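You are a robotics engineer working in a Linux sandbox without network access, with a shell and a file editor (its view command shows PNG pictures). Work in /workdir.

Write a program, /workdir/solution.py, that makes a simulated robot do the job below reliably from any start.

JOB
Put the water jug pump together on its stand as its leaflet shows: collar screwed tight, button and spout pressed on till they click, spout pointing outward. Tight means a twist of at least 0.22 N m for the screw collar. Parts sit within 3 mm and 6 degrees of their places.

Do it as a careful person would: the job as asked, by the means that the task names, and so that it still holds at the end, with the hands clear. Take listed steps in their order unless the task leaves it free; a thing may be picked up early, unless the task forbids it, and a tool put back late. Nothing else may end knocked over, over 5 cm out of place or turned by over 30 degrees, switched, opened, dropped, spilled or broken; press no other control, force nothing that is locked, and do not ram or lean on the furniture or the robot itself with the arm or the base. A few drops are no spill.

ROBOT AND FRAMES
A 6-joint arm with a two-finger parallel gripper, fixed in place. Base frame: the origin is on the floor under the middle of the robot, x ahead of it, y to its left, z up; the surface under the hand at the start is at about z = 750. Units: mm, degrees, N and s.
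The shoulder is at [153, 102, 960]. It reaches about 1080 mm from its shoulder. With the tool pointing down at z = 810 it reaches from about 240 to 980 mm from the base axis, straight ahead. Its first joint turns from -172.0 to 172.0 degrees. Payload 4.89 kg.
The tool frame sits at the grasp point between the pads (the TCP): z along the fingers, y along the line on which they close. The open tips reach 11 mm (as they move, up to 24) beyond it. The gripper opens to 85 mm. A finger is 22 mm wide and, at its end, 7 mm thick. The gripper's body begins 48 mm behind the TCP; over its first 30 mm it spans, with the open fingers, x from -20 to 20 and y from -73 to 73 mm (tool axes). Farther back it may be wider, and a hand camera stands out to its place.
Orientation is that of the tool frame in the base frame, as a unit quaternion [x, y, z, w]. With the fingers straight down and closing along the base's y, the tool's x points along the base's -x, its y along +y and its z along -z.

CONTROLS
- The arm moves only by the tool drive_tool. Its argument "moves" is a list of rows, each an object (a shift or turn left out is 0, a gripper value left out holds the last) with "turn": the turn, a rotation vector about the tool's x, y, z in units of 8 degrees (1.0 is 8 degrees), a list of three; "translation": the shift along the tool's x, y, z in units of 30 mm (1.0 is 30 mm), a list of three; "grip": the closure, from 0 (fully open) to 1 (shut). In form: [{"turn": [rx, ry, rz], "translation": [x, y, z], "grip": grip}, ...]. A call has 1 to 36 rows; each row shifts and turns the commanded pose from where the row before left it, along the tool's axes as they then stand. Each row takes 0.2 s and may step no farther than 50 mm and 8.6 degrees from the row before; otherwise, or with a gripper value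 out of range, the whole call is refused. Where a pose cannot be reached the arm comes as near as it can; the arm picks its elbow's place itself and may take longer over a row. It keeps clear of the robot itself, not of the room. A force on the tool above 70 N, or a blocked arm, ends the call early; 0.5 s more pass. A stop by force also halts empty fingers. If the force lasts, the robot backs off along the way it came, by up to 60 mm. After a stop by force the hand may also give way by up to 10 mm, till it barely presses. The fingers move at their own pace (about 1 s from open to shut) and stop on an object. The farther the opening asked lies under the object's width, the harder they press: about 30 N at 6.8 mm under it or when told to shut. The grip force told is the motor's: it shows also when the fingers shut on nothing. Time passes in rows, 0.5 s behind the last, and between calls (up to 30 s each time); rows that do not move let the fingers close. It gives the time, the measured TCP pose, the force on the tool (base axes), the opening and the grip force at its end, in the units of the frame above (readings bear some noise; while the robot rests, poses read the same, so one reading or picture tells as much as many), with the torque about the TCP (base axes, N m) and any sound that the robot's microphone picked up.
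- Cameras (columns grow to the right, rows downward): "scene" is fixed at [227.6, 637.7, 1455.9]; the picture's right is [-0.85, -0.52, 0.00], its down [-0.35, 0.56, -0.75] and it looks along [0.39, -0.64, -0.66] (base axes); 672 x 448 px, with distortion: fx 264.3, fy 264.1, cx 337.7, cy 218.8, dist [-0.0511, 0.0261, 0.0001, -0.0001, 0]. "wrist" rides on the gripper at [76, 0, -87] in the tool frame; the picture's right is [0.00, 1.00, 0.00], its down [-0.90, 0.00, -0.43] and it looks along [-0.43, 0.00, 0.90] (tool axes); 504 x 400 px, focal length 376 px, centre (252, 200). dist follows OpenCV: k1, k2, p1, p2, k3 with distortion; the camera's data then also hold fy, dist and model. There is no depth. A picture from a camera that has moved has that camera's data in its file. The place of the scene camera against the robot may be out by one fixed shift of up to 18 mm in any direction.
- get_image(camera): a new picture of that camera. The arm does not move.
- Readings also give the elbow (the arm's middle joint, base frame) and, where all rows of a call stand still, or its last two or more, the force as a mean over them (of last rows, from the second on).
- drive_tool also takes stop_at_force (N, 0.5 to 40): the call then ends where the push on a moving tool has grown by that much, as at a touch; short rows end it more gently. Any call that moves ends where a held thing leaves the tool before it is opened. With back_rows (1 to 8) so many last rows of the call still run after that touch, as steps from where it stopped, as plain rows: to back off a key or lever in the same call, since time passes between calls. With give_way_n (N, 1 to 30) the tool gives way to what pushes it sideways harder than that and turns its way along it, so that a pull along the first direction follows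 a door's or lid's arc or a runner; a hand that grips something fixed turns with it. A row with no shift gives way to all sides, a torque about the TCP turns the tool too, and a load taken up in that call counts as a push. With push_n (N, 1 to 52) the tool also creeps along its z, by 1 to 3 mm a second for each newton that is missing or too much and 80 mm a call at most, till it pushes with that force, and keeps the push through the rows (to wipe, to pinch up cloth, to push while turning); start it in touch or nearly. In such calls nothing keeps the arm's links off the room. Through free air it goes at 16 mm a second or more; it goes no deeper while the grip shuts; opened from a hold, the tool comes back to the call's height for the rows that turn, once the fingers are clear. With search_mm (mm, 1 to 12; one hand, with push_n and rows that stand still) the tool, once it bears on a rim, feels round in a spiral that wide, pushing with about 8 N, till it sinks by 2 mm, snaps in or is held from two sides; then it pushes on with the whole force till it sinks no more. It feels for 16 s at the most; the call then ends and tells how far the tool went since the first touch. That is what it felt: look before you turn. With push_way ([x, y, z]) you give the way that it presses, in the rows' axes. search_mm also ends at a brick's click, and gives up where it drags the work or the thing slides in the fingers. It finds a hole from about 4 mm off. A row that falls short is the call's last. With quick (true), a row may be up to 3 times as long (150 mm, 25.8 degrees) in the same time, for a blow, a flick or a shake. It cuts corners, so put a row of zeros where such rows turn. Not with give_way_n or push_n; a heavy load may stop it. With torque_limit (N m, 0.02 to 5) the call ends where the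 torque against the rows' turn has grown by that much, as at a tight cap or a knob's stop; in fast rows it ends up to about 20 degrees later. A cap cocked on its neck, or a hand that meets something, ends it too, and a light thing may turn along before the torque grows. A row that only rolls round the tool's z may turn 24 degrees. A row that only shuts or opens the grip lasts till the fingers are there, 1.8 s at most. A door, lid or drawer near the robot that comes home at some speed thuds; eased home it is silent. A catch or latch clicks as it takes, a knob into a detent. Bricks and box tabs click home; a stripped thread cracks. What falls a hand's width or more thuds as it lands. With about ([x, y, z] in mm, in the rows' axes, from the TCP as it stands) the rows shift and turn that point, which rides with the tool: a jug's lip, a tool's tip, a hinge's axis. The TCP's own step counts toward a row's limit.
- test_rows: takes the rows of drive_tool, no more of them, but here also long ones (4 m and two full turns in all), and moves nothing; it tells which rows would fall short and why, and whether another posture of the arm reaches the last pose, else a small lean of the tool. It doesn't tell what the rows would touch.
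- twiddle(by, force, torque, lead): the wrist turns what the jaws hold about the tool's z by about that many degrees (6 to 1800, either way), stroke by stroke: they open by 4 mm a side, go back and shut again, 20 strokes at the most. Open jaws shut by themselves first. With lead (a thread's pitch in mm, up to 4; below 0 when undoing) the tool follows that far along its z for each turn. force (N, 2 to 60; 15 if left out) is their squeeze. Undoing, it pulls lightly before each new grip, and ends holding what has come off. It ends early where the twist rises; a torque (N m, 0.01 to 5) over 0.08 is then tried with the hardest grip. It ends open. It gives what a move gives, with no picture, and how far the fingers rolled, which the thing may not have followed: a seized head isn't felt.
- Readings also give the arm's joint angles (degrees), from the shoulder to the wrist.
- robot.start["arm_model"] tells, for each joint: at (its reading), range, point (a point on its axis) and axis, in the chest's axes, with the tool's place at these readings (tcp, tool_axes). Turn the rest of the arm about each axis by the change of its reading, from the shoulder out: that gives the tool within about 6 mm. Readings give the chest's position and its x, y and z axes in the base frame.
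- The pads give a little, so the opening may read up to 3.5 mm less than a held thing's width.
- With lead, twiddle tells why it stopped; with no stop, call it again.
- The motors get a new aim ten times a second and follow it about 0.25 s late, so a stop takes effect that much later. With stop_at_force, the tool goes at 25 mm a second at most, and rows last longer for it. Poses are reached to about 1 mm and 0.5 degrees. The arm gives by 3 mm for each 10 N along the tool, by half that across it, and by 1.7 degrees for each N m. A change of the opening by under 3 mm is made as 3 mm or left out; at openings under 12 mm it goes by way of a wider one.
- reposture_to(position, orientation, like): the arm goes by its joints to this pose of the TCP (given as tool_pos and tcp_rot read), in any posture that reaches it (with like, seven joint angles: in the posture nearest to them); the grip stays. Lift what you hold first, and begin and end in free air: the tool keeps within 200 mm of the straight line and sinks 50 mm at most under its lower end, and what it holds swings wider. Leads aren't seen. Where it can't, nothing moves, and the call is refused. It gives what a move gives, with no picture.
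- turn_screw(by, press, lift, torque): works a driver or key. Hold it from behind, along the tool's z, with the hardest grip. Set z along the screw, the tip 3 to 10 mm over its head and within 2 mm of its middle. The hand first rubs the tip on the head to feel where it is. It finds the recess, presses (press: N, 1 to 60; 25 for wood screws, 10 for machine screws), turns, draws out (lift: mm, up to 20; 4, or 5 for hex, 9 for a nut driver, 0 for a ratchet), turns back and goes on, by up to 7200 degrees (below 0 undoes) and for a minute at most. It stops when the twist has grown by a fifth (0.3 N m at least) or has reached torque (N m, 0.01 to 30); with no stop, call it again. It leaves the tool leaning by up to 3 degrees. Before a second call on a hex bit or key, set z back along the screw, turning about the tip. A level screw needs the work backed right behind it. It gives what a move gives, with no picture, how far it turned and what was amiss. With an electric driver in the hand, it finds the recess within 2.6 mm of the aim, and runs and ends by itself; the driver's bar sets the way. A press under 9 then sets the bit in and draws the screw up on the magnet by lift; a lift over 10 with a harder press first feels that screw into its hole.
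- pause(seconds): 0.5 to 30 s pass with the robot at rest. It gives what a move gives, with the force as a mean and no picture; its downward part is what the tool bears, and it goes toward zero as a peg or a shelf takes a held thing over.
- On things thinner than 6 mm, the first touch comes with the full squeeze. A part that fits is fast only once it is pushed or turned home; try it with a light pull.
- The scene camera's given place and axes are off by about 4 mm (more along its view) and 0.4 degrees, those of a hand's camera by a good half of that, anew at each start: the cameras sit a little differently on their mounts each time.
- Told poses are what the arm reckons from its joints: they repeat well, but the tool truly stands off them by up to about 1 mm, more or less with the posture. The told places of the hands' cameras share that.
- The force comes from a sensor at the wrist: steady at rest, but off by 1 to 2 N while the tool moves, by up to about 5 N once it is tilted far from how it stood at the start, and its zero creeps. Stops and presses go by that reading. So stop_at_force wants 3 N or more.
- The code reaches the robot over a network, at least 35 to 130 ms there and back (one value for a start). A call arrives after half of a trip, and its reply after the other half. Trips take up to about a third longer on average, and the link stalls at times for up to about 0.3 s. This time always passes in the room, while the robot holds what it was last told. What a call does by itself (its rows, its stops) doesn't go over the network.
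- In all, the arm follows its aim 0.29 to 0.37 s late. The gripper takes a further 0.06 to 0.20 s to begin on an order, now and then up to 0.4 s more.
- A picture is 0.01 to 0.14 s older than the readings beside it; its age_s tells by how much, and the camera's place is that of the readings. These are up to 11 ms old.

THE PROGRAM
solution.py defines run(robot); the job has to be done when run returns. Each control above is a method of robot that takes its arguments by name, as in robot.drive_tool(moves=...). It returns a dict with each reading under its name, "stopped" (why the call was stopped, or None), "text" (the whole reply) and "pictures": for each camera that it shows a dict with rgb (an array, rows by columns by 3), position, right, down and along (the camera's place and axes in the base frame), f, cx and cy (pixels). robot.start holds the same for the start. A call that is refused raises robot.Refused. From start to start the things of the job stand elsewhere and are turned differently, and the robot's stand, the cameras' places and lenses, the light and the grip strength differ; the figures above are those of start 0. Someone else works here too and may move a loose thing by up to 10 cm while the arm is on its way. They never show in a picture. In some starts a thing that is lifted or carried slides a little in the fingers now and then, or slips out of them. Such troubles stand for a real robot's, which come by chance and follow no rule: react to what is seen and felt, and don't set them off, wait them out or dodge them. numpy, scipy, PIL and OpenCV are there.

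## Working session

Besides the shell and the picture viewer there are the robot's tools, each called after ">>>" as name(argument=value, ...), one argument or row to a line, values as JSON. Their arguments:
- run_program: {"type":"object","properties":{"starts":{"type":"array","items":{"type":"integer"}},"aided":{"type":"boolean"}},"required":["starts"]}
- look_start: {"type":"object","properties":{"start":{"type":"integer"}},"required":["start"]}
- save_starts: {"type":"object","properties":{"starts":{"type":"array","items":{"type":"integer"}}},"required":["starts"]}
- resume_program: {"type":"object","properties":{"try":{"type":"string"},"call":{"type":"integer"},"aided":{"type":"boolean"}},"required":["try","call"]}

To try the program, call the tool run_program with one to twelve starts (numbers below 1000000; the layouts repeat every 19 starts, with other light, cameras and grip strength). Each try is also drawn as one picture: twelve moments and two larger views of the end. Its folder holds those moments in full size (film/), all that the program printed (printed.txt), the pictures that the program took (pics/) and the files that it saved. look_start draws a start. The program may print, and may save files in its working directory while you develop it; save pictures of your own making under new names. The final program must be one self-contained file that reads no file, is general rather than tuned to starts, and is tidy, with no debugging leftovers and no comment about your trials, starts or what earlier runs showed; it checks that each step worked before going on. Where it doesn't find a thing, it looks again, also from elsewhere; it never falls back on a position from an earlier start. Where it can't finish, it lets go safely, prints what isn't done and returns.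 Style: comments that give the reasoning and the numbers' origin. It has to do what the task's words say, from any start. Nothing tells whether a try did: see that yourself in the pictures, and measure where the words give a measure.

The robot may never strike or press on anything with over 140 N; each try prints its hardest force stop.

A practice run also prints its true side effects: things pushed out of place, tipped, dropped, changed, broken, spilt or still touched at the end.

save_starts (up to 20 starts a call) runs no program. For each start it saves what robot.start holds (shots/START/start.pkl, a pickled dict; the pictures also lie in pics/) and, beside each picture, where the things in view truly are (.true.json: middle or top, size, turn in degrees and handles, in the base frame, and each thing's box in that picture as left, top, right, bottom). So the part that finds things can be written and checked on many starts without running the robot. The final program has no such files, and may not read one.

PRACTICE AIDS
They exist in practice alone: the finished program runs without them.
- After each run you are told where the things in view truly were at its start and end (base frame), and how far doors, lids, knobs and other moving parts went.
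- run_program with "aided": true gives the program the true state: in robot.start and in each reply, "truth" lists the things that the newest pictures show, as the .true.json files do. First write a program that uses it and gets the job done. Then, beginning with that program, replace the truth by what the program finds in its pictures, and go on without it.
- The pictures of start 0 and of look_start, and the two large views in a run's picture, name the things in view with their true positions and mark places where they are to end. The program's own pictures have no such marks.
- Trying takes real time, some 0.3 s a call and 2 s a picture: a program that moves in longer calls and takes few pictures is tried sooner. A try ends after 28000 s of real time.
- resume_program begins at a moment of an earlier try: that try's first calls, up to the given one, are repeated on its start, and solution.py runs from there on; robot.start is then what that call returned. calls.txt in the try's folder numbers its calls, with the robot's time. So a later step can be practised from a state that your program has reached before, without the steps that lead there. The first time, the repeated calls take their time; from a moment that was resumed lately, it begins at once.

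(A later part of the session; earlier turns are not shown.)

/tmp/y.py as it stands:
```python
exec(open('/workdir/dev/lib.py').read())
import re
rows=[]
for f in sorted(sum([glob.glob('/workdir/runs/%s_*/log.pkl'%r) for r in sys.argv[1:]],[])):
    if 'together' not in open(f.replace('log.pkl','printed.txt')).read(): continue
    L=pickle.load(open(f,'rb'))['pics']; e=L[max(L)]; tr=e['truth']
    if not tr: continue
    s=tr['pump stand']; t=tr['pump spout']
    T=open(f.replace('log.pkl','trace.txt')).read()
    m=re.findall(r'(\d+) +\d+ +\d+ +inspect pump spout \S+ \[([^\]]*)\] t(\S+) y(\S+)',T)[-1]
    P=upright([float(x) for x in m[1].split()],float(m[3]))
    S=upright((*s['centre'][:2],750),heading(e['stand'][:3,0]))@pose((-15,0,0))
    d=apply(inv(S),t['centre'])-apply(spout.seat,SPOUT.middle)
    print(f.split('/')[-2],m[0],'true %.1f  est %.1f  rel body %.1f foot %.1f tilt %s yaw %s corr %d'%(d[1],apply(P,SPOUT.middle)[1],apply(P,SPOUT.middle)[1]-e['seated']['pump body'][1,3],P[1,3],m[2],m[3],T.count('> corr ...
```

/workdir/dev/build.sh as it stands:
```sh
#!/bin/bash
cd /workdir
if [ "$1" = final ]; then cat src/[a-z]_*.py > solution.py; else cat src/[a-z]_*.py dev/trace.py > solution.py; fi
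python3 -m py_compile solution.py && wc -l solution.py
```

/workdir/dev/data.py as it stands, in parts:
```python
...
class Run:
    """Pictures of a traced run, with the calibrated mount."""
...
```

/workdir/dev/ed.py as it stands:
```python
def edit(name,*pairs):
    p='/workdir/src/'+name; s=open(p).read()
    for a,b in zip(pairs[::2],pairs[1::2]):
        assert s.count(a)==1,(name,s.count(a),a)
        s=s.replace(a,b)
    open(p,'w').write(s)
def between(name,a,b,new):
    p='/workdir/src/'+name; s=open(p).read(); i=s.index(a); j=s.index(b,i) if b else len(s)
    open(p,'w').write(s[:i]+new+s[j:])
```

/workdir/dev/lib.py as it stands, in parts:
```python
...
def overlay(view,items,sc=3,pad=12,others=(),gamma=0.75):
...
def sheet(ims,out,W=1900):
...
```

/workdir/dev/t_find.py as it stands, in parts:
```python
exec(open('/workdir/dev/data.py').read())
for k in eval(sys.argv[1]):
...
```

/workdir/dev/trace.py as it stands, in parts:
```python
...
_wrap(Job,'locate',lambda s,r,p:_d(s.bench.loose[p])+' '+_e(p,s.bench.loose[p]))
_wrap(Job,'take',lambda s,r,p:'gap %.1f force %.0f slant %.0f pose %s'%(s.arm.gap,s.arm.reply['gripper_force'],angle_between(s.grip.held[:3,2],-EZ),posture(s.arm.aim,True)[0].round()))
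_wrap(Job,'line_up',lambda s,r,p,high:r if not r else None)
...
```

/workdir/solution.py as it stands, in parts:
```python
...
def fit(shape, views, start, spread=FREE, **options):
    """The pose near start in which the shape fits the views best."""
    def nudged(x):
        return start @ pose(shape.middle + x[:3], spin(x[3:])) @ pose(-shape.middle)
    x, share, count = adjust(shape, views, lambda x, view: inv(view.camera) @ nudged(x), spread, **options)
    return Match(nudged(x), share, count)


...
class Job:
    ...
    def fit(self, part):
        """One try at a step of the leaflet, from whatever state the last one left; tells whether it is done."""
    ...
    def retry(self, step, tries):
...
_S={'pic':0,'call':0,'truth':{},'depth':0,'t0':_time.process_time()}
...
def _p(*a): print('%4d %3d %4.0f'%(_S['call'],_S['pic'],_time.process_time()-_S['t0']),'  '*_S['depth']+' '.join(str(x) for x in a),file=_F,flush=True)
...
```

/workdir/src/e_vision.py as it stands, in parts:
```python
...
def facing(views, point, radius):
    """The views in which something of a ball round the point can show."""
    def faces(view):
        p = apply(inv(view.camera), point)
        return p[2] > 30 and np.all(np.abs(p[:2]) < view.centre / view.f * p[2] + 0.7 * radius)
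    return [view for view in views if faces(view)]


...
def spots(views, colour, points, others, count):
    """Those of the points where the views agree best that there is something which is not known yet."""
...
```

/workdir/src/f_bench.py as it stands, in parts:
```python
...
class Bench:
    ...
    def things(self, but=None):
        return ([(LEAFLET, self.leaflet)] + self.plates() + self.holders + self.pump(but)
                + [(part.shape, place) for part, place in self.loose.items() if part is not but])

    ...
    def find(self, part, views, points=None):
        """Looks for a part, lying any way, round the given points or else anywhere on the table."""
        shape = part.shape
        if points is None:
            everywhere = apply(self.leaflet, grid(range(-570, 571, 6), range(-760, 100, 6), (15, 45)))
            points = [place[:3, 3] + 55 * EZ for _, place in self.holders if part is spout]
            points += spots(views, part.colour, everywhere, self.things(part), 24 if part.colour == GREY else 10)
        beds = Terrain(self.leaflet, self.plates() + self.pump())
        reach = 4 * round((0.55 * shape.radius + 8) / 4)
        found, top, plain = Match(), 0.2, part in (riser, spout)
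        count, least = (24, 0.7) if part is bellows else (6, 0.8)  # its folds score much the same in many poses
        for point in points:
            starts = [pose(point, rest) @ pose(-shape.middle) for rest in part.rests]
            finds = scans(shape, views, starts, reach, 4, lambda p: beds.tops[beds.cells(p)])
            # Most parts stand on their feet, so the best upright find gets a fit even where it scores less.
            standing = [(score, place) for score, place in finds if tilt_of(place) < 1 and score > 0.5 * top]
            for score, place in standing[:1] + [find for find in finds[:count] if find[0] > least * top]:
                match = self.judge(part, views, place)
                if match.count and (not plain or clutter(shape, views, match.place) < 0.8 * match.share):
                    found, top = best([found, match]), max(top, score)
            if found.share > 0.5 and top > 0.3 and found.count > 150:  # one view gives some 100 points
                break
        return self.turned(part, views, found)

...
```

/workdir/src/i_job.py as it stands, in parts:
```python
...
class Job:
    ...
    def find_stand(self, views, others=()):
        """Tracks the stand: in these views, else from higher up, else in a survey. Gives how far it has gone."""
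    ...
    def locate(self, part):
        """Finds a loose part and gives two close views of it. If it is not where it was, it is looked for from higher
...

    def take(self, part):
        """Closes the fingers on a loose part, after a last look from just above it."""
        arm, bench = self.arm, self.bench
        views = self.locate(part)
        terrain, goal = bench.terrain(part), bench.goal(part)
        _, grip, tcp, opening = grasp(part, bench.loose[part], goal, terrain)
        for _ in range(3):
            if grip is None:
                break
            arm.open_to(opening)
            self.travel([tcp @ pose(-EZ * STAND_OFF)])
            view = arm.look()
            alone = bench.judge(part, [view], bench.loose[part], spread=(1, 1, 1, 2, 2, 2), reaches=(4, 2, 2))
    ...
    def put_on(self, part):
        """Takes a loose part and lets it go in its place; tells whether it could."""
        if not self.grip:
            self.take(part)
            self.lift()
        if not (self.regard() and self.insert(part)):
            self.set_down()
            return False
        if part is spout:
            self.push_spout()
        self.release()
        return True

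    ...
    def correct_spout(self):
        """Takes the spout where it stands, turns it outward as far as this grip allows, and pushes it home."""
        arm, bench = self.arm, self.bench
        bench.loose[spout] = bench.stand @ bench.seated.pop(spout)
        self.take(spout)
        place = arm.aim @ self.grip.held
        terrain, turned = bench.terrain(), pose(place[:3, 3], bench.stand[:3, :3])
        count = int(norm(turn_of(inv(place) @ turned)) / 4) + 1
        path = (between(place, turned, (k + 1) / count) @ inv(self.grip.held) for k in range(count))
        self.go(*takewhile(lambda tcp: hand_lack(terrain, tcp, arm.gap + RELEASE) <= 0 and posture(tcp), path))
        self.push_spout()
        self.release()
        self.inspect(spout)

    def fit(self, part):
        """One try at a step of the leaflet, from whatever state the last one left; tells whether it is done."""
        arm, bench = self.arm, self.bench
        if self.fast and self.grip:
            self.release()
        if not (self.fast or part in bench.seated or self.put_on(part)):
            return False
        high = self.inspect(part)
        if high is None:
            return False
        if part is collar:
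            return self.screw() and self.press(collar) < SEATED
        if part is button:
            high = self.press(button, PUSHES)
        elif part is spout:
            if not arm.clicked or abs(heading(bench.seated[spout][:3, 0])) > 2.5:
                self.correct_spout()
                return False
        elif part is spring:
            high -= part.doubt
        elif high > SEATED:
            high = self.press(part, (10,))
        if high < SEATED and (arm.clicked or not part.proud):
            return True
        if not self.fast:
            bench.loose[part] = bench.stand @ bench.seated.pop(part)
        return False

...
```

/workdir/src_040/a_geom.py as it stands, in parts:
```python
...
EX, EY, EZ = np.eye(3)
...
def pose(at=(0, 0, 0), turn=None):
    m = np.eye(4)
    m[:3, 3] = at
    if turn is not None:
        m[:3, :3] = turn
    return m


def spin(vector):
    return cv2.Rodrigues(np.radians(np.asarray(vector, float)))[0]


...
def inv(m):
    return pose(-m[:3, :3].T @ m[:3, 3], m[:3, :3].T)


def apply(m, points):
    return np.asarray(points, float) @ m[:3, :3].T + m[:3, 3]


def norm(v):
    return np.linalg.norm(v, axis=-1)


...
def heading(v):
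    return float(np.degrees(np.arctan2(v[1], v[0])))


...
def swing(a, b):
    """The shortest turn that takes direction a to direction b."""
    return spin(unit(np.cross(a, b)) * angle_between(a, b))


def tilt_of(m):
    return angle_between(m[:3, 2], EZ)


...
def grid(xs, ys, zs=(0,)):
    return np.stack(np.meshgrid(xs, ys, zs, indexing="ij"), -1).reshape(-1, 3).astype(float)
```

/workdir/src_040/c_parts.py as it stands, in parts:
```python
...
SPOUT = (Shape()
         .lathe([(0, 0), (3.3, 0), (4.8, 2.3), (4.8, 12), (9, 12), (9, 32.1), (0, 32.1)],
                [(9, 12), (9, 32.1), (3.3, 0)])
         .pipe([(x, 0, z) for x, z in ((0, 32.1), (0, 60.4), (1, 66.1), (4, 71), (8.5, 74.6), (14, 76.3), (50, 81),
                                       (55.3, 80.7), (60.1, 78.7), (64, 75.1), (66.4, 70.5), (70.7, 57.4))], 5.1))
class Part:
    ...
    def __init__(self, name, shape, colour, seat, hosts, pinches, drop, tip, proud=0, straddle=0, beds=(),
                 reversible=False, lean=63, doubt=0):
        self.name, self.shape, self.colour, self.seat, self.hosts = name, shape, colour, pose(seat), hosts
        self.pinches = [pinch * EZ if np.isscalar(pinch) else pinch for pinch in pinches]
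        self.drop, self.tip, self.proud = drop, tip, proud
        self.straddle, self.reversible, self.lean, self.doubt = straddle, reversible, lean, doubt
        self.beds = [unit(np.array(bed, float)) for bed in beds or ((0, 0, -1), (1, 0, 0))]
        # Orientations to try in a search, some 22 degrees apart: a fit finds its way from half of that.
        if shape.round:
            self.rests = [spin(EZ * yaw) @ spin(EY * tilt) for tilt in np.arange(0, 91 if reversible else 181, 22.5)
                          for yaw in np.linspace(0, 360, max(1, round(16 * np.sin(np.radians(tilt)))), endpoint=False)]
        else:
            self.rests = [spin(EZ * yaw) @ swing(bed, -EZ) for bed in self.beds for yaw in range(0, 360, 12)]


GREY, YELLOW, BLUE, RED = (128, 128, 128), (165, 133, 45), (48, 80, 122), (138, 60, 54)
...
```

```bash
cd /workdir && cat > /tmp/e.py <<'E'
exec(open('/workdir/dev/ed.py').read())
edit('i_job.py','''    def take(self, part):
        """Closes the fingers on a loose part, after a last look from just above it."""
        arm, bench = self.arm, self.bench
        views = self.locate(part)
''','''    def take(self, part, views):
        """Closes the fingers on a loose part that these views show, after a last look from just above it."""
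        arm, bench = self.arm, self.bench
''','''            self.take(part)
''','''            self.take(part, self.locate(part))
''','''        """Takes the spout where it stands, turns it outward as far as this grip allows, and pushes it home."""
        arm, bench = self.arm, self.bench
        bench.loose[spout] = bench.stand @ bench.seated.pop(spout)
        self.take(spout)
        place = arm.aim @ self.grip.held
        terrain, turned = bench.terrain(), pose(place[:3, 3], bench.stand[:3, :3])
''','''        """Takes the spout where it stands, turns it outward as far as this grip allows, and pushes it home.
        It also brings the outlet back to the middle of the fork, in which that has 3 mm of play each way."""
        arm, bench = self.arm, self.bench
        bench.loose[spout] = bench.stand @ bench.seated.pop(spout)
        views = self.locate(spout)
        self.find_stand(views)
        self.take(spout, views)
        place = arm.aim @ self.grip.held
        aside = np.clip((inv(bench.stand) @ place)[1, 3], -3, 3)
        terrain, turned = bench.terrain(), pose(place[:3, 3], bench.stand[:3, :3]) @ pose(-aside * EY)
''','''            if not arm.clicked or abs(heading(bench.seated[spout][:3, 0])) > 2.5:
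''','''            place = bench.seated[spout]
            if not arm.clicked or abs(heading(place[:3, 0])) > 2.5 or abs(apply(place, SPOUT.middle)[1]) > 2.1:
''')
E
python3 /tmp/e.py; sed -i "s/_wrap(Job,'take',lambda s,r,p:/_wrap(Job,'take',lambda s,r,p,v:/" dev/trace.py; dev/build.sh; tail -22 runs/041_start158/trace.txt | cut -c1-200
```

```text
1892 solution.py
 367  84   63 > fit pump spout
 373  86   64   locate pump spout [ 772.4 -180.   765.2] t2.3 y-90 ERR [ 0.6  1.3 -1.2] tilt 2/2
 380  87   65   take pump spout gap 10.6 force 29 slant 0 pose [-25.  -1.   2.  65.]
 384  89   65   in_fingers [-0.   0.2 -1.5] [ 0.1  0.6 -0.1] 0.83 ERR [-0.3  0.6  1.2] tilt 1/0
 387  90   65   in_fingers [-0.   0.  -0.1] [-0.   0.3  0. ] 0.84 ERR [-0.7  1.   0.4] tilt 0/1
 389  91   66   in_fingers [-0.  -0.  -0.1] [0.  0.4 0. ] 0.45 ERR [0.4 0.8 1.2] tilt 1/2
 391  91   66   drive 4 False tcp [731.2  22.4 878.4] F [-0.1, 0.7, 0.8] T [-0.11, 0.06, 0.0] gap 10.6/29.0 stopped in row 18: the force on the tool changed by as much  []
 391  91   66   insert pump spout True at [65.7  1.1 72.9] t0.2 y0
 392  91   66   drive 12 True tcp [731.5  21.1 876. ] F [-3.9, -2.3, 11.0] T [0.08, 0.19, 0.04] gap 10.6/29.0  []
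 393  91   66   drive 18 True tcp [731.1  19.8 873.5] F [-5.0, -5.1, 18.7] T [0.0, 0.29, 0.02] gap 10.6/28.8  ['heard: snap']
 394  91   66   drive 1 True tcp [731.2  22.1 876.5] F [-1.1, -0.8, 3.7] T [-0.04, 0.19, 0.01] gap 10.6/28.8  []
 402  93   67   inspect pump spout -0.3 [65.3 -1.5 72.2] t0.4 y-3 ERR [-0.3  1.  -0.6] tilt 0/0
 402  93   67   > correct_spout 
 406  95   68     locate pump spout [728.9  23.4 822.3] t0.6 y-107 ERR [-0.3  1.1 -0.4] tilt 1/0
 413  96   69     take pump spout gap 10.6 force 22 slant 0 pose [ -9.  -0.  -0. -83.]
 415  96   69     drive 1 True tcp [729.3  23.6 879.8] F [2.5, -0.3, 1.5] T [-0.21, -0.03, -0.09] gap 10.6/22.7  []
 423  98   70     inspect pump spout 0.9 [64.8 -1.  73.4] t0.0 y-2 ERR [0.  1.1 0.4] tilt 0/0
 423  98   70 fit pump spout False
 423  98   70 > fit pump spout
 427 100   71   inspect pump spout -0.4 [64.7 -0.9 72.1] t0.0 y-1 ERR [ 0.2  0.9 -0.9] tilt 0/0
 427 100   71 fit pump spout True
 429 100   71 end
```

```bash
cd /workdir && dev/build.sh && cat >> solution.py <<'E'
_step=Job.step
def _step2(self,part):
    r=_step(self,part)
    if r and part is spout:
        _p('FORCED', _S['truth'].get('pump spout'), _S['truth'].get('pump body'))
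        self.retry(self.correct_spout,1)
        r=self.retry(lambda: self.fit(part), 14)
        _p('AFTER', _S['truth'].get('pump spout'), _S['truth'].get('pump body'))
    return r
Job.step=_step2
E
```

```text
1892 solution.py
```

>>> run_program(
  starts=[151,138,109,161,162,163,164,165,166,167,168,170],
  aided=true,
)

```text
start 151: the program ran to its end; ended at 1388 s after 696 calls; force stops 0; side effects: none; picture: runs/042_start151/film.png
truly, at the start (base frame, mm): pump stand middle [606.0, 75.0, 790.0], turned -92.0 degrees; neck bung middle [741.0, 451.0, 758.0], turned 156.0 degrees; pump body middle [669.0, 328.0, 786.0], turned -5.0 degrees; riser tube middle [366.0, 259.0, 784.0], turned 101.0 degrees; valve ring middle [525.0, 223.0, 761.0], turned 98.0 degrees; pump spring middle [729.0, 147.0, 782.0], turned 75.0 degrees; pump bellows middle [757.0, -66.0, 782.0], turned 107.0 degrees; screw collar middle [607.0, -211.0, 768.0], turned -65.0 degrees; press button middle [467.0, -330.0, 759.0], turned 38.0 degrees; pump spout middle [670.0, -199.0, 808.0], turned -90.0 degrees; spout board middle [615.0, -165.0, 764.0], turned -90.0 degrees
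truly, at the end (base frame, mm): pump stand middle [606.0, 75.0, 790.0], turned -92.0 degrees; pump body middle [606.0, 69.0, 822.0], turned -91.0 degrees; pump bellows middle [607.0, 89.0, 876.0], turned 67.0 degrees; screw collar middle [606.0, 89.0, 847.0], turned 125.0 degrees; press button middle [607.0, 89.0, 908.0], turned 83.0 degrees; pump spout middle [627.0, -1.0, 814.0], turned 148.0 degrees; pump leaflet middle [867.0, 73.0, 883.0], turned -89.0 degrees; pump parts board middle [629.0, 309.0, 770.0], turned -87.0 degrees; spout board middle [615.0, -165.0, 764.0], turned -90.0 degrees
Trying again: the pump body slipped out of the fingers
Trying again: the pump spout slipped out of the fingers
Trying again: the pump spout was hemmed in
Giving up: the pump spout is not in sight
Not done: pump spout

start 138: the program ran to its end; ended at 750 s after 432 calls; force stops 0; side effects: none; picture: runs/042_start138/film.png
truly, at the start (base frame, mm): pump stand middle [675.0, 45.0, 790.0], turned -90.0 degrees; neck bung middle [718.0, 422.0, 758.0], turned 91.0 degrees; pump body middle [557.0, 233.0, 786.0], turned -174.0 degrees; riser tube middle [558.0, 134.0, 784.0], turned 167.0 degrees; valve ring middle [799.0, 284.0, 757.0], turned -2.0 degrees; pump spring middle [887.0, 325.0, 782.0], turned 142.0 degrees; pump bellows middle [585.0, -285.0, 790.0], turned -16.0 degrees; screw collar middle [541.0, -33.0, 760.0], turned -117.0 degrees; press button middle [851.0, -281.0, 759.0], turned 166.0 degrees; pump spout middle [735.0, -282.0, 808.0], turned -95.0 degrees; spout board middle [683.0, -243.0, 764.0], turned -95.0 degrees
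truly, at the end (base frame, mm): pump stand middle [675.0, 45.0, 790.0], turned -90.0 degrees; pump body middle [675.0, 39.0, 821.0], turned -90.0 degrees; pump bellows middle [674.0, 60.0, 876.0], turned 10.0 degrees; screw collar middle [675.0, 59.0, 847.0], turned 68.0 degrees; press button middle [674.0, 60.0, 908.0], turned -165.0 degrees; pump spout middle [675.0, -38.0, 866.0], turned -90.0 degrees; pump leaflet middle [915.0, 14.0, 883.0], turned -87.0 degrees; pump parts board middle [665.0, 265.0, 770.0], turned -90.0 degrees
The pump is together.

start 109: the program ran to its end; ended at 927 s after 529 calls; force stops 0; side effects: none; picture: runs/042_start109/film.png
truly, at the start (base frame, mm): pump stand middle [652.0, 84.0, 790.0], turned -96.0 degrees; neck bung middle [683.0, 525.0, 758.0], turned 90.0 degrees; pump body middle [568.0, 265.0, 786.0], turned 96.0 degrees; riser tube middle [438.0, 277.0, 784.0], turned 75.0 degrees; valve ring middle [780.0, 328.0, 757.0], turned 76.0 degrees; pump spring middle [497.0, 161.0, 782.0], turned -57.0 degrees; pump bellows middle [531.0, -226.0, 790.0], turned -80.0 degrees; screw collar middle [419.0, -186.0, 760.0], turned 152.0 degrees; press button middle [458.0, -87.0, 759.0], turned -167.0 degrees; pump spout middle [670.0, -199.0, 808.0], turned -90.0 degrees; pump parts board middle [615.0, 315.0, 770.0], turned -90.0 degrees
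truly, at the end (base frame, mm): pump stand middle [652.0, 84.0, 790.0], turned -96.0 degrees; pump body middle [651.0, 78.0, 821.0], turned -96.0 degrees; pump bellows middle [653.0, 99.0, 876.0], turned -53.0 degrees; screw collar middle [653.0, 99.0, 847.0], turned 8.0 degrees; press button middle [653.0, 99.0, 908.0], turned -137.0 degrees; pump spout middle [642.0, 2.0, 866.0], turned -97.0 degrees; pump leaflet middle [876.0, 86.0, 883.0], turned -91.0 degrees; pump parts board middle [615.0, 315.0, 770.0], turned -90.0 degrees; spout board middle [615.0, -165.0, 764.0], turned -90.0 degrees
The pump is together.

start 161: the program ran to its end; ended at 905 s after 524 calls; force stops 0; side effects: none; picture: runs/042_start161/film.png
truly, at the start (base frame, mm): pump stand middle [778.0, -16.0, 790.0], turned -99.0 degrees; neck bung middle [939.0, 423.0, 758.0], turned 114.0 degrees; pump body middle [580.0, 246.0, 778.0], turned -114.0 degrees; riser tube middle [644.0, -6.0, 784.0], turned 39.0 degrees; valve ring middle [872.0, 244.0, 762.0], turned 78.0 degrees; pump spring middle [569.0, 96.0, 782.0], turned -178.0 degrees; pump bellows middle [908.0, -256.0, 772.0], turned -92.0 degrees; screw collar middle [527.0, -185.0, 760.0], turned 169.0 degrees; press button middle [701.0, -272.0, 767.0], turned 10.0 degrees; pump spout middle [810.0, -298.0, 808.0], turned -91.0 degrees; spout board middle [756.0, -263.0, 764.0], turned -91.0 degrees
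truly, at the end (base frame, mm): pump stand middle [778.0, -16.0, 790.0], turned -99.0 degrees; pump body middle [777.0, -23.0, 821.0], turned -100.0 degrees; pump bellows middle [781.0, -2.0, 876.0], turned -68.0 degrees; screw collar middle [781.0, -2.0, 847.0], turned 7.0 degrees; press button middle [781.0, -2.0, 908.0], turned 39.0 degrees; pump spout middle [764.0, -98.0, 866.0], turned -100.0 degrees; pump parts board middle [765.0, 215.0, 770.0], turned -90.0 degrees; pump leaflet middle [1022.0, -44.0, 883.0], turned -87.0 degrees; spout board middle [756.0, -263.0, 764.0], turned -91.0 degrees
Trying again: the fingers did not close on the pump body
Trying again: the pump body slipped out of the fingers
The pump is together.

start 162: the program ran to its end; ended at 852 s after 491 calls; force stops 0; side effects: none; picture: runs/042_start162/film.png
truly, at the start (base frame, mm): pump stand middle [552.0, 544.0, 790.0], turned -45.0 degrees; neck bung middle [317.0, 908.0, 758.0], turned 145.0 degrees; pump body middle [375.0, 605.0, 786.0], turned 135.0 degrees; riser tube middle [457.0, 942.0, 784.0], turned -26.0 degrees; valve ring middle [363.0, 781.0, 765.0], turned -2.0 degrees; pump spring middle [664.0, 476.0, 782.0], turned 125.0 degrees; pump bellows middle [554.0, 249.0, 782.0], turned 150.0 degrees; screw collar middle [659.0, 278.0, 768.0], turned 69.0 degrees; press button middle [749.0, 228.0, 767.0], turned 109.0 degrees; pump spout middle [792.0, 368.0, 808.0], turned -45.0 degrees; pump parts board middle [389.0, 693.0, 770.0], turned -45.0 degrees
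truly, at the end (base frame, mm): pump stand middle [552.0, 544.0, 790.0], turned -45.0 degrees; pump body middle [556.0, 540.0, 821.0], turned -45.0 degrees; pump bellows middle [541.0, 555.0, 876.0], turned -179.0 degrees; screw collar middle [542.0, 555.0, 847.0], turned -131.0 degrees; press button middle [541.0, 555.0, 908.0], turned -175.0 degrees; pump spout middle [610.0, 486.0, 866.0], turned -45.0 degrees; pump leaflet middle [704.0, 715.0, 883.0], turned -42.0 degrees; pump parts board middle [389.0, 693.0, 770.0], turned -45.0 degrees
Trying again: the valve ring slipped out of the fingers
Trying again: the pump bellows slipped out of the fingers
The pump is together.

start 163: the program ran to its end; ended at 730 s after 425 calls; force stops 0; side effects: none; picture: runs/042_start163/film.png
truly, at the start (base frame, mm): pump stand middle [646.0, -25.0, 790.0], turned -97.0 degrees; neck bung middle [631.0, 379.0, 758.0], turned 140.0 degrees; pump body middle [474.0, 29.0, 778.0], turned -145.0 degrees; riser tube middle [546.0, 207.0, 792.0], turned 146.0 degrees; valve ring middle [778.0, 267.0, 757.0], turned -103.0 degrees; pump spring middle [660.0, 216.0, 790.0], turned -165.0 degrees; pump bellows middle [631.0, -203.0, 790.0], turned 160.0 degrees; screw collar middle [524.0, -194.0, 765.0], turned -55.0 degrees; press button middle [544.0, -465.0, 759.0], turned -152.0 degrees; pump spout middle [696.0, -297.0, 808.0], turned -92.0 degrees; pump parts board middle [606.0, 205.0, 770.0], turned -89.0 degrees; pump leaflet middle [878.0, -22.0, 883.0], turned -90.0 degrees
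truly, at the end (base frame, mm): pump stand middle [646.0, -25.0, 790.0], turned -97.0 degrees; pump body middle [645.0, -31.0, 821.0], turned -95.0 degrees; pump bellows middle [647.0, -11.0, 876.0], turned 178.0 degrees; screw collar middle [647.0, -10.0, 847.0], turned 107.0 degrees; press button middle [647.0, -11.0, 908.0], turned -105.0 degrees; pump spout middle [638.0, -107.0, 866.0], turned -96.0 degrees; pump leaflet middle [878.0, -22.0, 883.0], turned -90.0 degrees; pump parts board middle [606.0, 205.0, 770.0], turned -89.0 degrees; spout board middle [641.0, -261.0, 764.0], turned -91.0 degrees
The pump is together.

start 164: the program ran to its end; ended at 738 s after 426 calls; force stops 0; side effects: none; picture: runs/042_start164/film.png
truly, at the start (base frame, mm): pump stand middle [625.0, -5.0, 790.0], turned -90.0 degrees; neck bung middle [626.0, 328.0, 763.0], turned 72.0 degrees; pump body middle [445.0, -102.0, 778.0], turned 133.0 degrees; riser tube middle [626.0, 400.0, 784.0], turned 10.0 degrees; valve ring middle [733.0, 40.0, 757.0], turned 3.0 degrees; pump spring middle [474.0, 49.0, 782.0], turned 61.0 degrees; pump bellows middle [612.0, -166.0, 790.0], turned 102.0 degrees; screw collar middle [448.0, -233.0, 760.0], turned -1.0 degrees; press button middle [531.0, -346.0, 767.0], turned 128.0 degrees; pump spout middle [679.0, -290.0, 808.0], turned -91.0 degrees; pump parts board middle [615.0, 215.0, 770.0], turned -90.0 degrees; pump leaflet middle [870.0, -9.0, 883.0], turned -88.0 degrees
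truly, at the end (base frame, mm): pump stand middle [625.0, -5.0, 790.0], turned -90.0 degrees; pump body middle [624.0, -11.0, 821.0], turned -89.0 degrees; pump bellows middle [623.0, 10.0, 876.0], turned 117.0 degrees; screw collar middle [624.0, 10.0, 847.0], turned -157.0 degrees; press button middle [623.0, 10.0, 908.0], turned 174.0 degrees; pump spout middle [625.0, -87.0, 866.0], turned -90.0 degrees; pump parts board middle [615.0, 215.0, 770.0], turned -90.0 degrees; pump leaflet middle [870.0, -9.0, 883.0], turned -88.0 degrees
The pump is together.

start 165: the program ran to its end; ended at 784 s after 446 calls; force stops 0; side effects: none; picture: runs/042_start165/film.png
truly, at the start (base frame, mm): pump stand middle [613.0, 83.0, 790.0], turned -84.0 degrees; neck bung middle [499.0, 400.0, 764.0], turned 93.0 degrees; pump body middle [557.0, 257.0, 786.0], turned -6.0 degrees; riser tube middle [577.0, 493.0, 784.0], turned -96.0 degrees; valve ring middle [404.0, 232.0, 757.0], turned -40.0 degrees; pump spring middle [715.0, 496.0, 782.0], turned -104.0 degrees; pump bellows middle [632.0, -324.0, 782.0], turned 56.0 degrees; screw collar middle [585.0, -73.0, 768.0], turned -164.0 degrees; press button middle [479.0, -193.0, 759.0], turned -89.0 degrees; pump spout middle [670.0, -199.0, 808.0], turned -90.0 degrees; pump parts board middle [604.0, 307.0, 770.0], turned -91.0 degrees
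truly, at the end (base frame, mm): pump stand middle [613.0, 83.0, 790.0], turned -84.0 degrees; pump body middle [614.0, 77.0, 821.0], turned -83.0 degrees; pump bellows middle [612.0, 98.0, 876.0], turned 102.0 degrees; screw collar middle [611.0, 98.0, 847.0], turned 25.0 degrees; press button middle [612.0, 98.0, 908.0], turned -74.0 degrees; pump spout middle [622.0, 1.0, 866.0], turned -84.0 degrees; pump parts board middle [604.0, 307.0, 770.0], turned -91.0 degrees; pump leaflet middle [866.0, 104.0, 883.0], turned -93.0 degrees; spout board middle [615.0, -165.0, 764.0], turned -90.0 degrees
The pump is together.

start 166: the program ran to its end; ended at 748 s after 431 calls; force stops 0; side effects: none; picture: runs/042_start166/film.png
truly, at the start (base frame, mm): pump stand middle [652.0, 84.0, 790.0], turned -96.0 degrees; neck bung middle [683.0, 525.0, 758.0], turned 90.0 degrees; pump body middle [568.0, 265.0, 786.0], turned 96.0 degrees; riser tube middle [438.0, 277.0, 784.0], turned 75.0 degrees; valve ring middle [780.0, 328.0, 757.0], turned 76.0 degrees; pump spring middle [497.0, 161.0, 782.0], turned -57.0 degrees; pump bellows middle [531.0, -226.0, 790.0], turned -80.0 degrees; screw collar middle [419.0, -186.0, 760.0], turned 152.0 degrees; press button middle [458.0, -87.0, 759.0], turned -167.0 degrees; pump spout middle [670.0, -199.0, 808.0], turned -90.0 degrees; spout board middle [615.0, -165.0, 764.0], turned -90.0 degrees; pump leaflet middle [876.0, 86.0, 883.0], turned -91.0 degrees; pump parts board middle [615.0, 315.0, 770.0], turned -90.0 degrees
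truly, at the end (base frame, mm): pump stand middle [652.0, 84.0, 790.0], turned -96.0 degrees; pump body middle [651.0, 78.0, 821.0], turned -96.0 degrees; pump bellows middle [653.0, 98.0, 876.0], turned -51.0 degrees; screw collar middle [653.0, 98.0, 847.0], turned 11.0 degrees; press button middle [653.0, 98.0, 908.0], turned -135.0 degrees; pump spout middle [642.0, 2.0, 866.0], turned -96.0 degrees; pump leaflet middle [876.0, 86.0, 883.0], turned -91.0 degrees; pump parts board middle [615.0, 315.0, 770.0], turned -90.0 degrees; spout board middle [615.0, -165.0, 764.0], turned -90.0 degrees
The pump is together.

start 167: the program ran to its end; ended at 747 s after 425 calls; force stops 0; side effects: none; picture: runs/042_start167/film.png
truly, at the start (base frame, mm): pump stand middle [702.0, 122.0, 790.0], turned -98.0 degrees; neck bung middle [812.0, 491.0, 758.0], turned 49.0 degrees; pump body middle [531.0, 311.0, 781.0], turned 145.0 degrees; riser tube middle [733.0, 563.0, 784.0], turned 142.0 degrees; valve ring middle [629.0, 540.0, 757.0], turned -17.0 degrees; pump spring middle [664.0, 404.0, 790.0], turned 47.0 degrees; pump bellows middle [617.0, -60.0, 790.0], turned 36.0 degrees; screw collar middle [842.0, -135.0, 760.0], turned -91.0 degrees; press button middle [621.0, -170.0, 767.0], turned 85.0 degrees; pump spout middle [698.0, -134.0, 808.0], turned -90.0 degrees; spout board middle [644.0, -99.0, 764.0], turned -90.0 degrees
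truly, at the end (base frame, mm): pump stand middle [702.0, 122.0, 790.0], turned -98.0 degrees; pump body middle [700.0, 116.0, 821.0], turned -97.0 degrees; pump bellows middle [703.0, 136.0, 876.0], turned 52.0 degrees; screw collar middle [703.0, 136.0, 847.0], turned 130.0 degrees; press button middle [703.0, 136.0, 908.0], turned 116.0 degrees; pump spout middle [691.0, 40.0, 866.0], turned -98.0 degrees; pump leaflet middle [923.0, 151.0, 883.0], turned -90.0 degrees; spout board middle [643.0, -100.0, 764.0], turned -90.0 degrees; pump parts board middle [665.0, 365.0, 770.0], turned -90.0 degrees
The pump is together.

start 168: the program ran to its end; ended at 779 s after 435 calls; force stops 0; side effects: none; picture: runs/042_start168/film.png
truly, at the start (base frame, mm): pump stand middle [629.0, -81.0, 790.0], turned -92.0 degrees; neck bung middle [461.0, 75.0, 758.0], turned 88.0 degrees; pump body middle [469.0, -49.0, 778.0], turned 23.0 degrees; riser tube middle [702.0, 50.0, 792.0], turned -141.0 degrees; valve ring middle [613.0, 333.0, 757.0], turned -54.0 degrees; pump spring middle [712.0, 228.0, 790.0], turned 136.0 degrees; pump bellows middle [673.0, -506.0, 782.0], turned -142.0 degrees; screw collar middle [491.0, -224.0, 764.0], turned -129.0 degrees; press button middle [693.0, -256.0, 767.0], turned 69.0 degrees; pump spout middle [670.0, -349.0, 808.0], turned -90.0 degrees; spout board middle [615.0, -315.0, 764.0], turned -90.0 degrees
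truly, at the end (base frame, mm): pump stand middle [629.0, -81.0, 790.0], turned -92.0 degrees; pump body middle [628.0, -88.0, 821.0], turned -91.0 degrees; pump bellows middle [628.0, -67.0, 876.0], turned -113.0 degrees; screw collar middle [629.0, -67.0, 847.0], turned 45.0 degrees; press button middle [628.0, -67.0, 908.0], turned 99.0 degrees; pump spout middle [626.0, -164.0, 866.0], turned -91.0 degrees; pump leaflet middle [848.0, -69.0, 883.0], turned -92.0 degrees; pump parts board middle [624.0, 142.0, 770.0], turned -86.0 degrees
The pump is together.

start 170: the program ran to its end; ended at 767 s after 450 calls; force stops 0; side effects: none; picture: runs/042_start170/film.png
truly, at the start (base frame, mm): pump stand middle [606.0, 75.0, 790.0], turned -92.0 degrees; neck bung middle [741.0, 452.0, 758.0], turned 156.0 degrees; pump body middle [669.0, 328.0, 786.0], turned -5.0 degrees; riser tube middle [366.0, 260.0, 784.0], turned 101.0 degrees; valve ring middle [525.0, 223.0, 761.0], turned 98.0 degrees; pump spring middle [728.0, 147.0, 782.0], turned 75.0 degrees; pump bellows middle [757.0, -66.0, 782.0], turned 107.0 degrees; screw collar middle [607.0, -211.0, 768.0], turned -65.0 degrees; press button middle [468.0, -330.0, 759.0], turned 38.0 degrees; pump spout middle [670.0, -199.0, 808.0], turned -90.0 degrees; pump parts board middle [629.0, 309.0, 770.0], turned -87.0 degrees; pump leaflet middle [867.0, 73.0, 883.0], turned -89.0 degrees
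truly, at the end (base frame, mm): pump stand middle [606.0, 75.0, 790.0], turned -92.0 degrees; pump body middle [605.0, 69.0, 821.0], turned -91.0 degrees; pump bellows middle [607.0, 90.0, 876.0], turned 88.0 degrees; screw collar middle [606.0, 90.0, 847.0], turned 126.0 degrees; press button middle [607.0, 90.0, 908.0], turned 85.0 degrees; pump spout middle [603.0, -7.0, 866.0], turned -91.0 degrees; pump leaflet middle [867.0, 73.0, 883.0], turned -89.0 degrees; pump parts board middle [629.0, 309.0, 770.0], turned -87.0 degrees; spout board middle [615.0, -165.0, 764.0], turned -90.0 degrees
Trying again: the pump spout slid in the fingers
The pump is together.
```

```bash
cd /workdir; sed -n '/> fit pump spout/,$p' runs/042_start151/trace.txt | cut -c1-190 | head -70; OMP_NUM_THREADS=1 python3 /tmp/y.py 042; grep -h "explore  stand" runs/042_*/trace.txt | cut -c1-160
```

```text
 401  90   98 > fit pump spout
 407  92  100   locate pump spout [ 669.4 -164.   765.8] t2.1 y-90 ERR [-0.4  0.5 -0.5] tilt 2/2
 414  93  101   take pump spout gap 10.3 force 29 slant 0 pose [-28.  -1.   2.  62.]
 418  95  101   in_fingers [-0.   0.3 -1.5] [ 0.1  0.5 -0.2] 0.88 ERR [-0.6  1.1  0.6] tilt 1/0
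 420  95  101   drive  False tcp [635.9 -43.3 984.5] F [0.1, -0.1, -1.0] T [0.02, 0.0, -0.01] gap 1.2/0.0 stopped in row 9: the held thing left the tool; the commande []
 422  95  101   ! line_up pump spout True Trouble('the pump spout slipped out of the fingers')
 422  95  101   ! insert pump spout Trouble('the pump spout slipped out of the fingers')
 422  95  101 ! fit pump spout Trouble('the pump spout slipped out of the fingers')
 422  95  101 > fit pump spout
 428  97  109   find pump spout 0.42 [603.1  26.5 802.2] t1.7 y-82
 435  99  110   find pump spout 0.00 
 458 109  111   survey  10
 458 109  128   find pump spout 0.32 [611.3 -33.9 763.5] t93.7 y97
 465 111  129   find pump spout 0.00 
 486 121  129   survey  10
 493 123  161   find pump spout 0.37 [ 850.2 -152.9  756.5] t89.9 y82
 493 123  161   locate pump spout [ 850.2 -152.9  756.5] t89.9 y82 ERR [ 185.4 -113.2  -60.2] tilt 90/98
 493 123  161   > drag pump spout
 493 123  161   drag pump spout 
 493 123  161   ! take pump spout Trouble('the pump spout was hemmed in')
 493 123  161 ! fit pump spout Trouble('the pump spout was hemmed in')
 493 123  161 > fit pump spout
 501 125  162   find pump spout 0.32 [ 850.  -145.5  761.5] t93.5 y88
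 506 127  171   find pump spout 0.34 [ 787.2 -119.8  749. ] t2.8 y-21
 513 129  172   find pump spout 0.00 
 534 139  172   survey  10
 558 150  190   survey  10
 565 152  221   find pump spout 0.00 
 595 165  230   survey  10
 602 167  260   find pump spout 0.31 [ 796.9 -135.   748.5] t3.6 y180
 624 177  261   survey  10
 654 190  307   survey  10
 661 192  340   find pump spout 0.00 
 682 202  340   survey  10
 689 204  373   find pump spout 0.33 [ 842.8 -156.7  772.1] t101.6 y74
 694 206  383   ! locate pump spout Lost('the pump spout is not in sight')
 694 206  383 ! fit pump spout Lost('the pump spout is not in sight')
 696 206  383 end
042_start109 527 true -0.7  est -0.6  rel body 0.2 foot -0.6 tilt 0.0 yaw -0 corr 1
042_start138 430 true -0.2  est -0.2  rel body -0.2 foot -0.2 tilt 0.0 yaw 0 corr 1
042_start161 522 true -0.2  est -1.2  rel body -1.1 foot -0.6 tilt 0.0 yaw -1 corr 1
042_start162 489 true 0.1  est -0.3  rel body -0.4 foot -0.3 tilt 0.0 yaw -0 corr 1
042_start163 423 true 2.5  est 1.9  rel body 2.8 foot 1.3 tilt 0.0 yaw 1 corr 1
042_start164 424 true -0.2  est 0.3  rel body 1.4 foot 0.3 tilt 0.0 yaw -0 corr 1
042_start165 444 true 0.0  est -0.0  rel body 0.5 foot 0.0 tilt 0.0 yaw -0 corr 1
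042_start166 429 true -1.4  est -0.5  rel body 0.2 foot -0.5 tilt 0.0 yaw 0 corr 1
042_start167 423 true 0.0  est 0.1  rel body 1.1 foot 0.1 tilt 0.0 yaw -0 corr 1
042_start168 433 true -0.1  est 0.2  rel body 0.7 foot 0.2 tilt 0.0 yaw 0 corr 1
042_start170 448 true 0.2  est -0.4  rel body 0.9 foot -0.4 tilt 0.0 yaw 0 corr 1
  39  18   38 explore  stand [653.4  99.1 749.9] t0.0 y-96 mount [ 0.6  1.3 -6.9] boards 2 missing []
  37  17   45 explore  stand [674.8  60.6 749.9] t0.0 y-90 mount [ 0.7  1.2 -4.4] boards 2 missing []
  37  17   68 explore  stand [606.1  90.2 750. ] t0.0 y-92 mount [-0.7 -0.7  0.1] boards 2 missing []
  41  17   37 explore  stand [780.7  -1.9 749.9] t0.0 y-100 mount [ 0.6  0.7 -3.3] boards 2 missing []
  42  18   41 explore  stand [541.1 553.7 750. ] t0.0 y-45 mount [-0.3  2.5 -3.4] boards 2 missing []
  39  18   50 explore  stand [648.   -9.6 750. ] t0.0 y-97 mount [ 2.   1.6 -1.1] boards 2 missing []
  35  16   42 explore  stand [625.3  10.3 750. ] t0.0 y-90 mount [-1.4  0.1 -2.5] boards 2 missing []
  39  18   46 explore  stand [612.   97.7 750.1] t0.0 y-84 mount [-4.5  1.9 -0.7] boards 2 missing []
  35  16   31 explore  stand [653.4  99.1 750. ] t0.0 y-96 mount [ 0.7 -0.6 -7.8] boards 2 missing []
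  36  16   55 explore  stand [703.8 136.9 749.9] t0.0 y-98 mount [-1.4 -0.3 -4.7] boards 2 missing []
  38  17   52 explore  stand [628.8 -65.9 750.1] t0.0 y-92 mount [-2.3 -0.2  2.7] boards 2 missing []
  41  19   80 explore  stand [606.8  90.  750. ] t0.0 y-92 mount [-0.  -0.5 -4.5] boards 2 missing []
```

View /workdir/runs/042_start151/film.png

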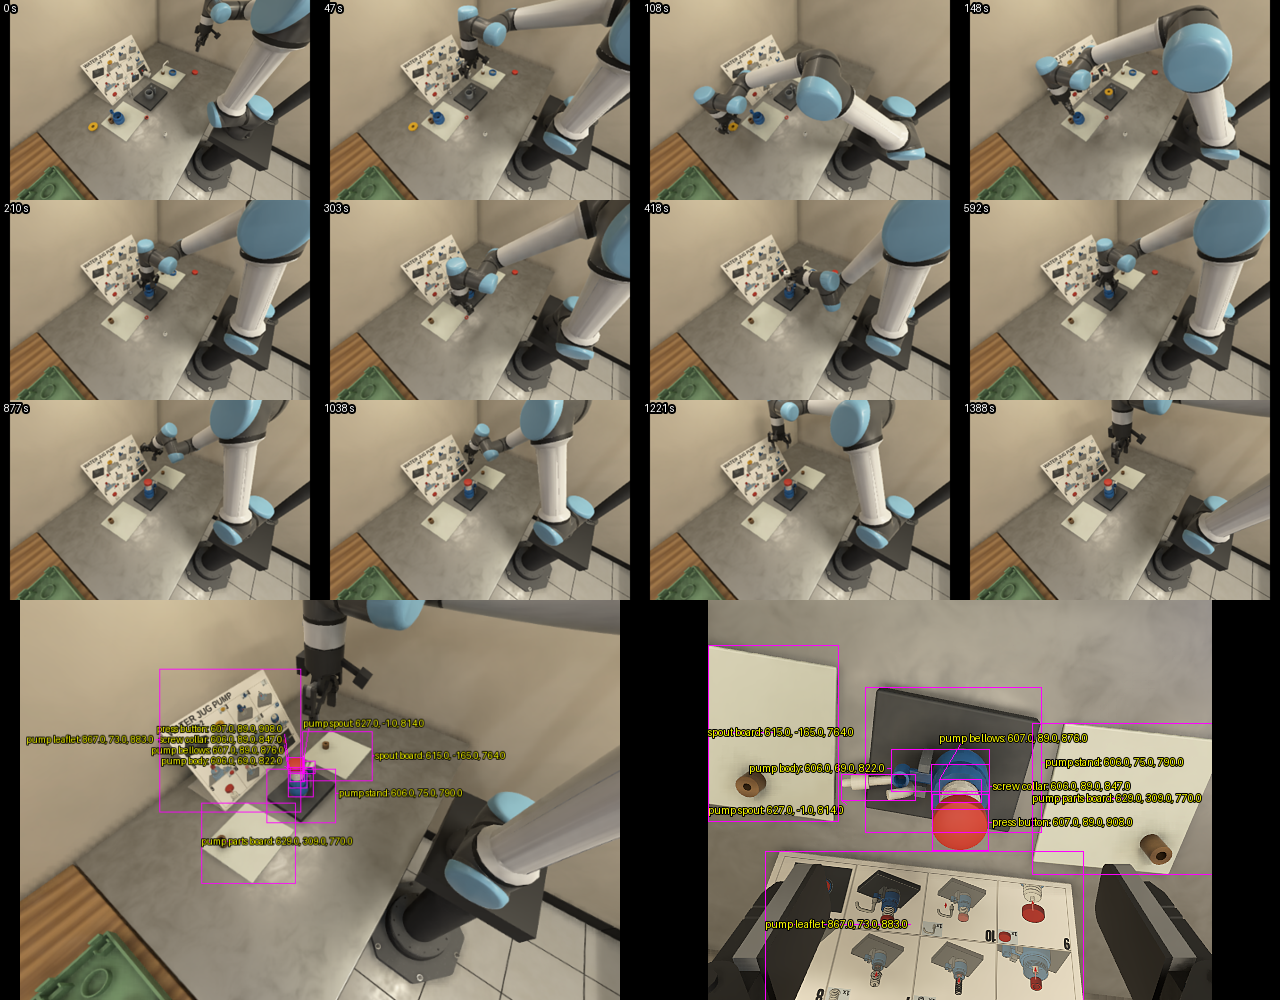

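```bash
cd /workdir && cat > /tmp/e.py <<'E'
exec(open('/workdir/dev/ed.py').read())
edit('c_parts.py','''        if shape.round:
            self.rests = [spin(EZ * yaw) @ spin(EY * tilt) for tilt in np.arange(0, 91 if reversible else 181, 22.5)
                          for yaw in np.linspace(0, 360, max(1, round(16 * np.sin(np.radians(tilt)))), endpoint=False)]
        else:
            self.rests = [spin(EZ * yaw) @ swing(bed, -EZ) for bed in self.beds for yaw in range(0, 360, 12)]
''','''        # A part that is not round has 16 times as many, which are needed only when it leans on something.
        axes = [spin(EZ * yaw) @ spin(EY * tilt) for tilt in np.arange(0, 91 if reversible else 181, 22.5)
                for yaw in np.linspace(0, 360, max(1, round(16 * np.sin(np.radians(tilt)))), endpoint=False)]
        self.rests, self.leans = axes, []
        if not shape.round:
            self.rests = [spin(EZ * yaw) @ swing(bed, -EZ) for bed in self.beds for yaw in range(0, 360, 12)]
            self.leans = [axis @ spin(EZ * turn) for axis in axes for turn in np.arange(0, 360, 22.5)]
''')
edit('f_bench.py','''        shape = part.shape
        if points is None:
            everywhere = apply(self.leaflet, grid(range(-570, 571, 6), range(-760, 100, 6), (15, 45)))
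            points = [place[:3, 3] + 55 * EZ for _, place in self.holders if part is spout]
            points += spots(''','''        shape, homes = part.shape, []
        if points is None:
            everywhere = apply(self.leaflet, grid(range(-570, 571, 6), range(-760, 100, 6), (15, 45)))
            homes = [place[:3, 3] + 55 * EZ for _, place in self.holders if part is spout]
            points = spots(''','''        for point in points:
            starts = [pose(point, rest) @ pose(-shape.middle) for rest in part.rests]
''','''        for point, rests in [*product(homes + points, [part.rests]), *product(points[:3], [part.leans])]:
            starts = [pose(point, rest) @ pose(-shape.middle) for rest in rests]
''')
E
python3 /tmp/e.py; cat > /tmp/q4.py <<'E'
exec(open('/workdir/dev/data.py').read())
run='042_start151'; R=Run(run); ims=[]
for rng in ((96,97),(98,99),(100,109),(112,121)):
    V=[R(i) for i in range(rng[0],rng[1]+1)]; b=R.bench(rng[0]); b.loose.pop(spout,None); e=R.log['pics'][rng[1]]; t=e['truth']['pump spout']; print(t)
    everywhere = apply(b.leaflet, grid(range(-570, 571, 6), range(-760, 100, 6), (15, 45)))
    S=np.array(spots(V,GREY,everywhere,b.things(spout),24)); print(norm((S-t['centre'])[:,:2]).round())
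    t0=time.time(); m=b.find(spout,V); print(rng,'%.2f'%m.share,m.count,m.count and (apply(m.place,SPOUT.middle),tilt_of(m.place)),time.time()-t0)
    t0=time.time(); m=b.find(spout,V,[np.array(t['centre'])]); print(rng,'%.2f'%m.share,m.count,m.count and (apply(m.place,SPOUT.middle),tilt_of(m.place)),time.time()-t0)
    P=m.place if m.count else pose(np.array(t['centre'])-SPOUT.middle)
    ims+=[overlay(v,[(SPOUT,P)],sc=2,pad=40) for v in facing(V,np.array(t['centre']),10)][:3]
sheet(ims,'/workdir/pics/a.png')
E
OMP_NUM_THREADS=1 python3 /tmp/q4.py
```

```text
{'name': 'pump spout', 'centre': [627.0, -1.0, 814.0], 'size': [84.0, 18.0, 87.0], 'yaw': 148.0, 'tilt': 98, 'foot_top_z': [765.0, 863.0]}
[ 43.  12. 195. 180.  53.  50. 181. 142. 150. 157. 133. 127. 166.  38.  70. 227. 105. 125. 189.  93.  68. 233. 137.  97.]
(96, 97) 0.47 234 (array([625.53,  -2.45, 820.37]), 162.83821852003555) 19.412824392318726
(96, 97) 0.46 258 (array([624.9 ,   4.85, 819.01]), 155.56809115534818) 4.558210134506226
{'name': 'pump spout', 'centre': [627.0, -1.0, 814.0], 'size': [84.0, 18.0, 87.0], 'yaw': 148.0, 'tilt': 98, 'foot_top_z': [765.0, 863.0]}
[ 36.  12.  37. 172. 165. 204.  47. 144. 132. 181.  59. 132. 112.  27. 224. 145. 121. 186.  76.  73. 162. 201.  91.  98.]
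(98, 99) 0.48 224 (array([624.13,  12.04, 815.77]), 140.4952862187031) 19.64028263092041
(98, 99) 0.00 0 0 4.2569661140441895
{'name': 'pump spout', 'centre': [627.0, -1.0, 814.0], 'size': [84.0, 18.0, 87.0], 'yaw': 148.0, 'tilt': 98, 'foot_top_z': [765.0, 863.0]}
[ 48. 697. 282. 382. 178.   6. 199. 210. 660. 187. 167. 297. 387. 676. 640. 639. 572. 129. 147. 151.  70. 425. 710. 266.]
(100, 109) 0.50 104 (array([341.85, 641.08, 781.82]), 94.74583477481416) 33.742316007614136
(100, 109) 0.44 317 (array([626.33,  -3.63, 818.91]), 163.91795443724249) 10.887452363967896
{'name': 'pump spout', 'centre': [627.0, -1.0, 814.0], 'size': [84.0, 18.0, 87.0], 'yaw': 148.0, 'tilt': 98, 'foot_top_z': [765.0, 863.0]}
[376. 178. 587. 199. 252.  14. 181. 695. 393. 733. 215. 449. 145.  26. 499. 119. 172. 488.  51. 347. 242. 505. 128. 142.]
(112, 121) 0.58 224 (array([ 807.3 , -105.1 ,  759.21]), 71.30986958596371) 37.634554386138916
(112, 121) 0.43 190 (array([630.58,  -5.55, 821.78]), 167.4918975768872) 9.667368650436401
```

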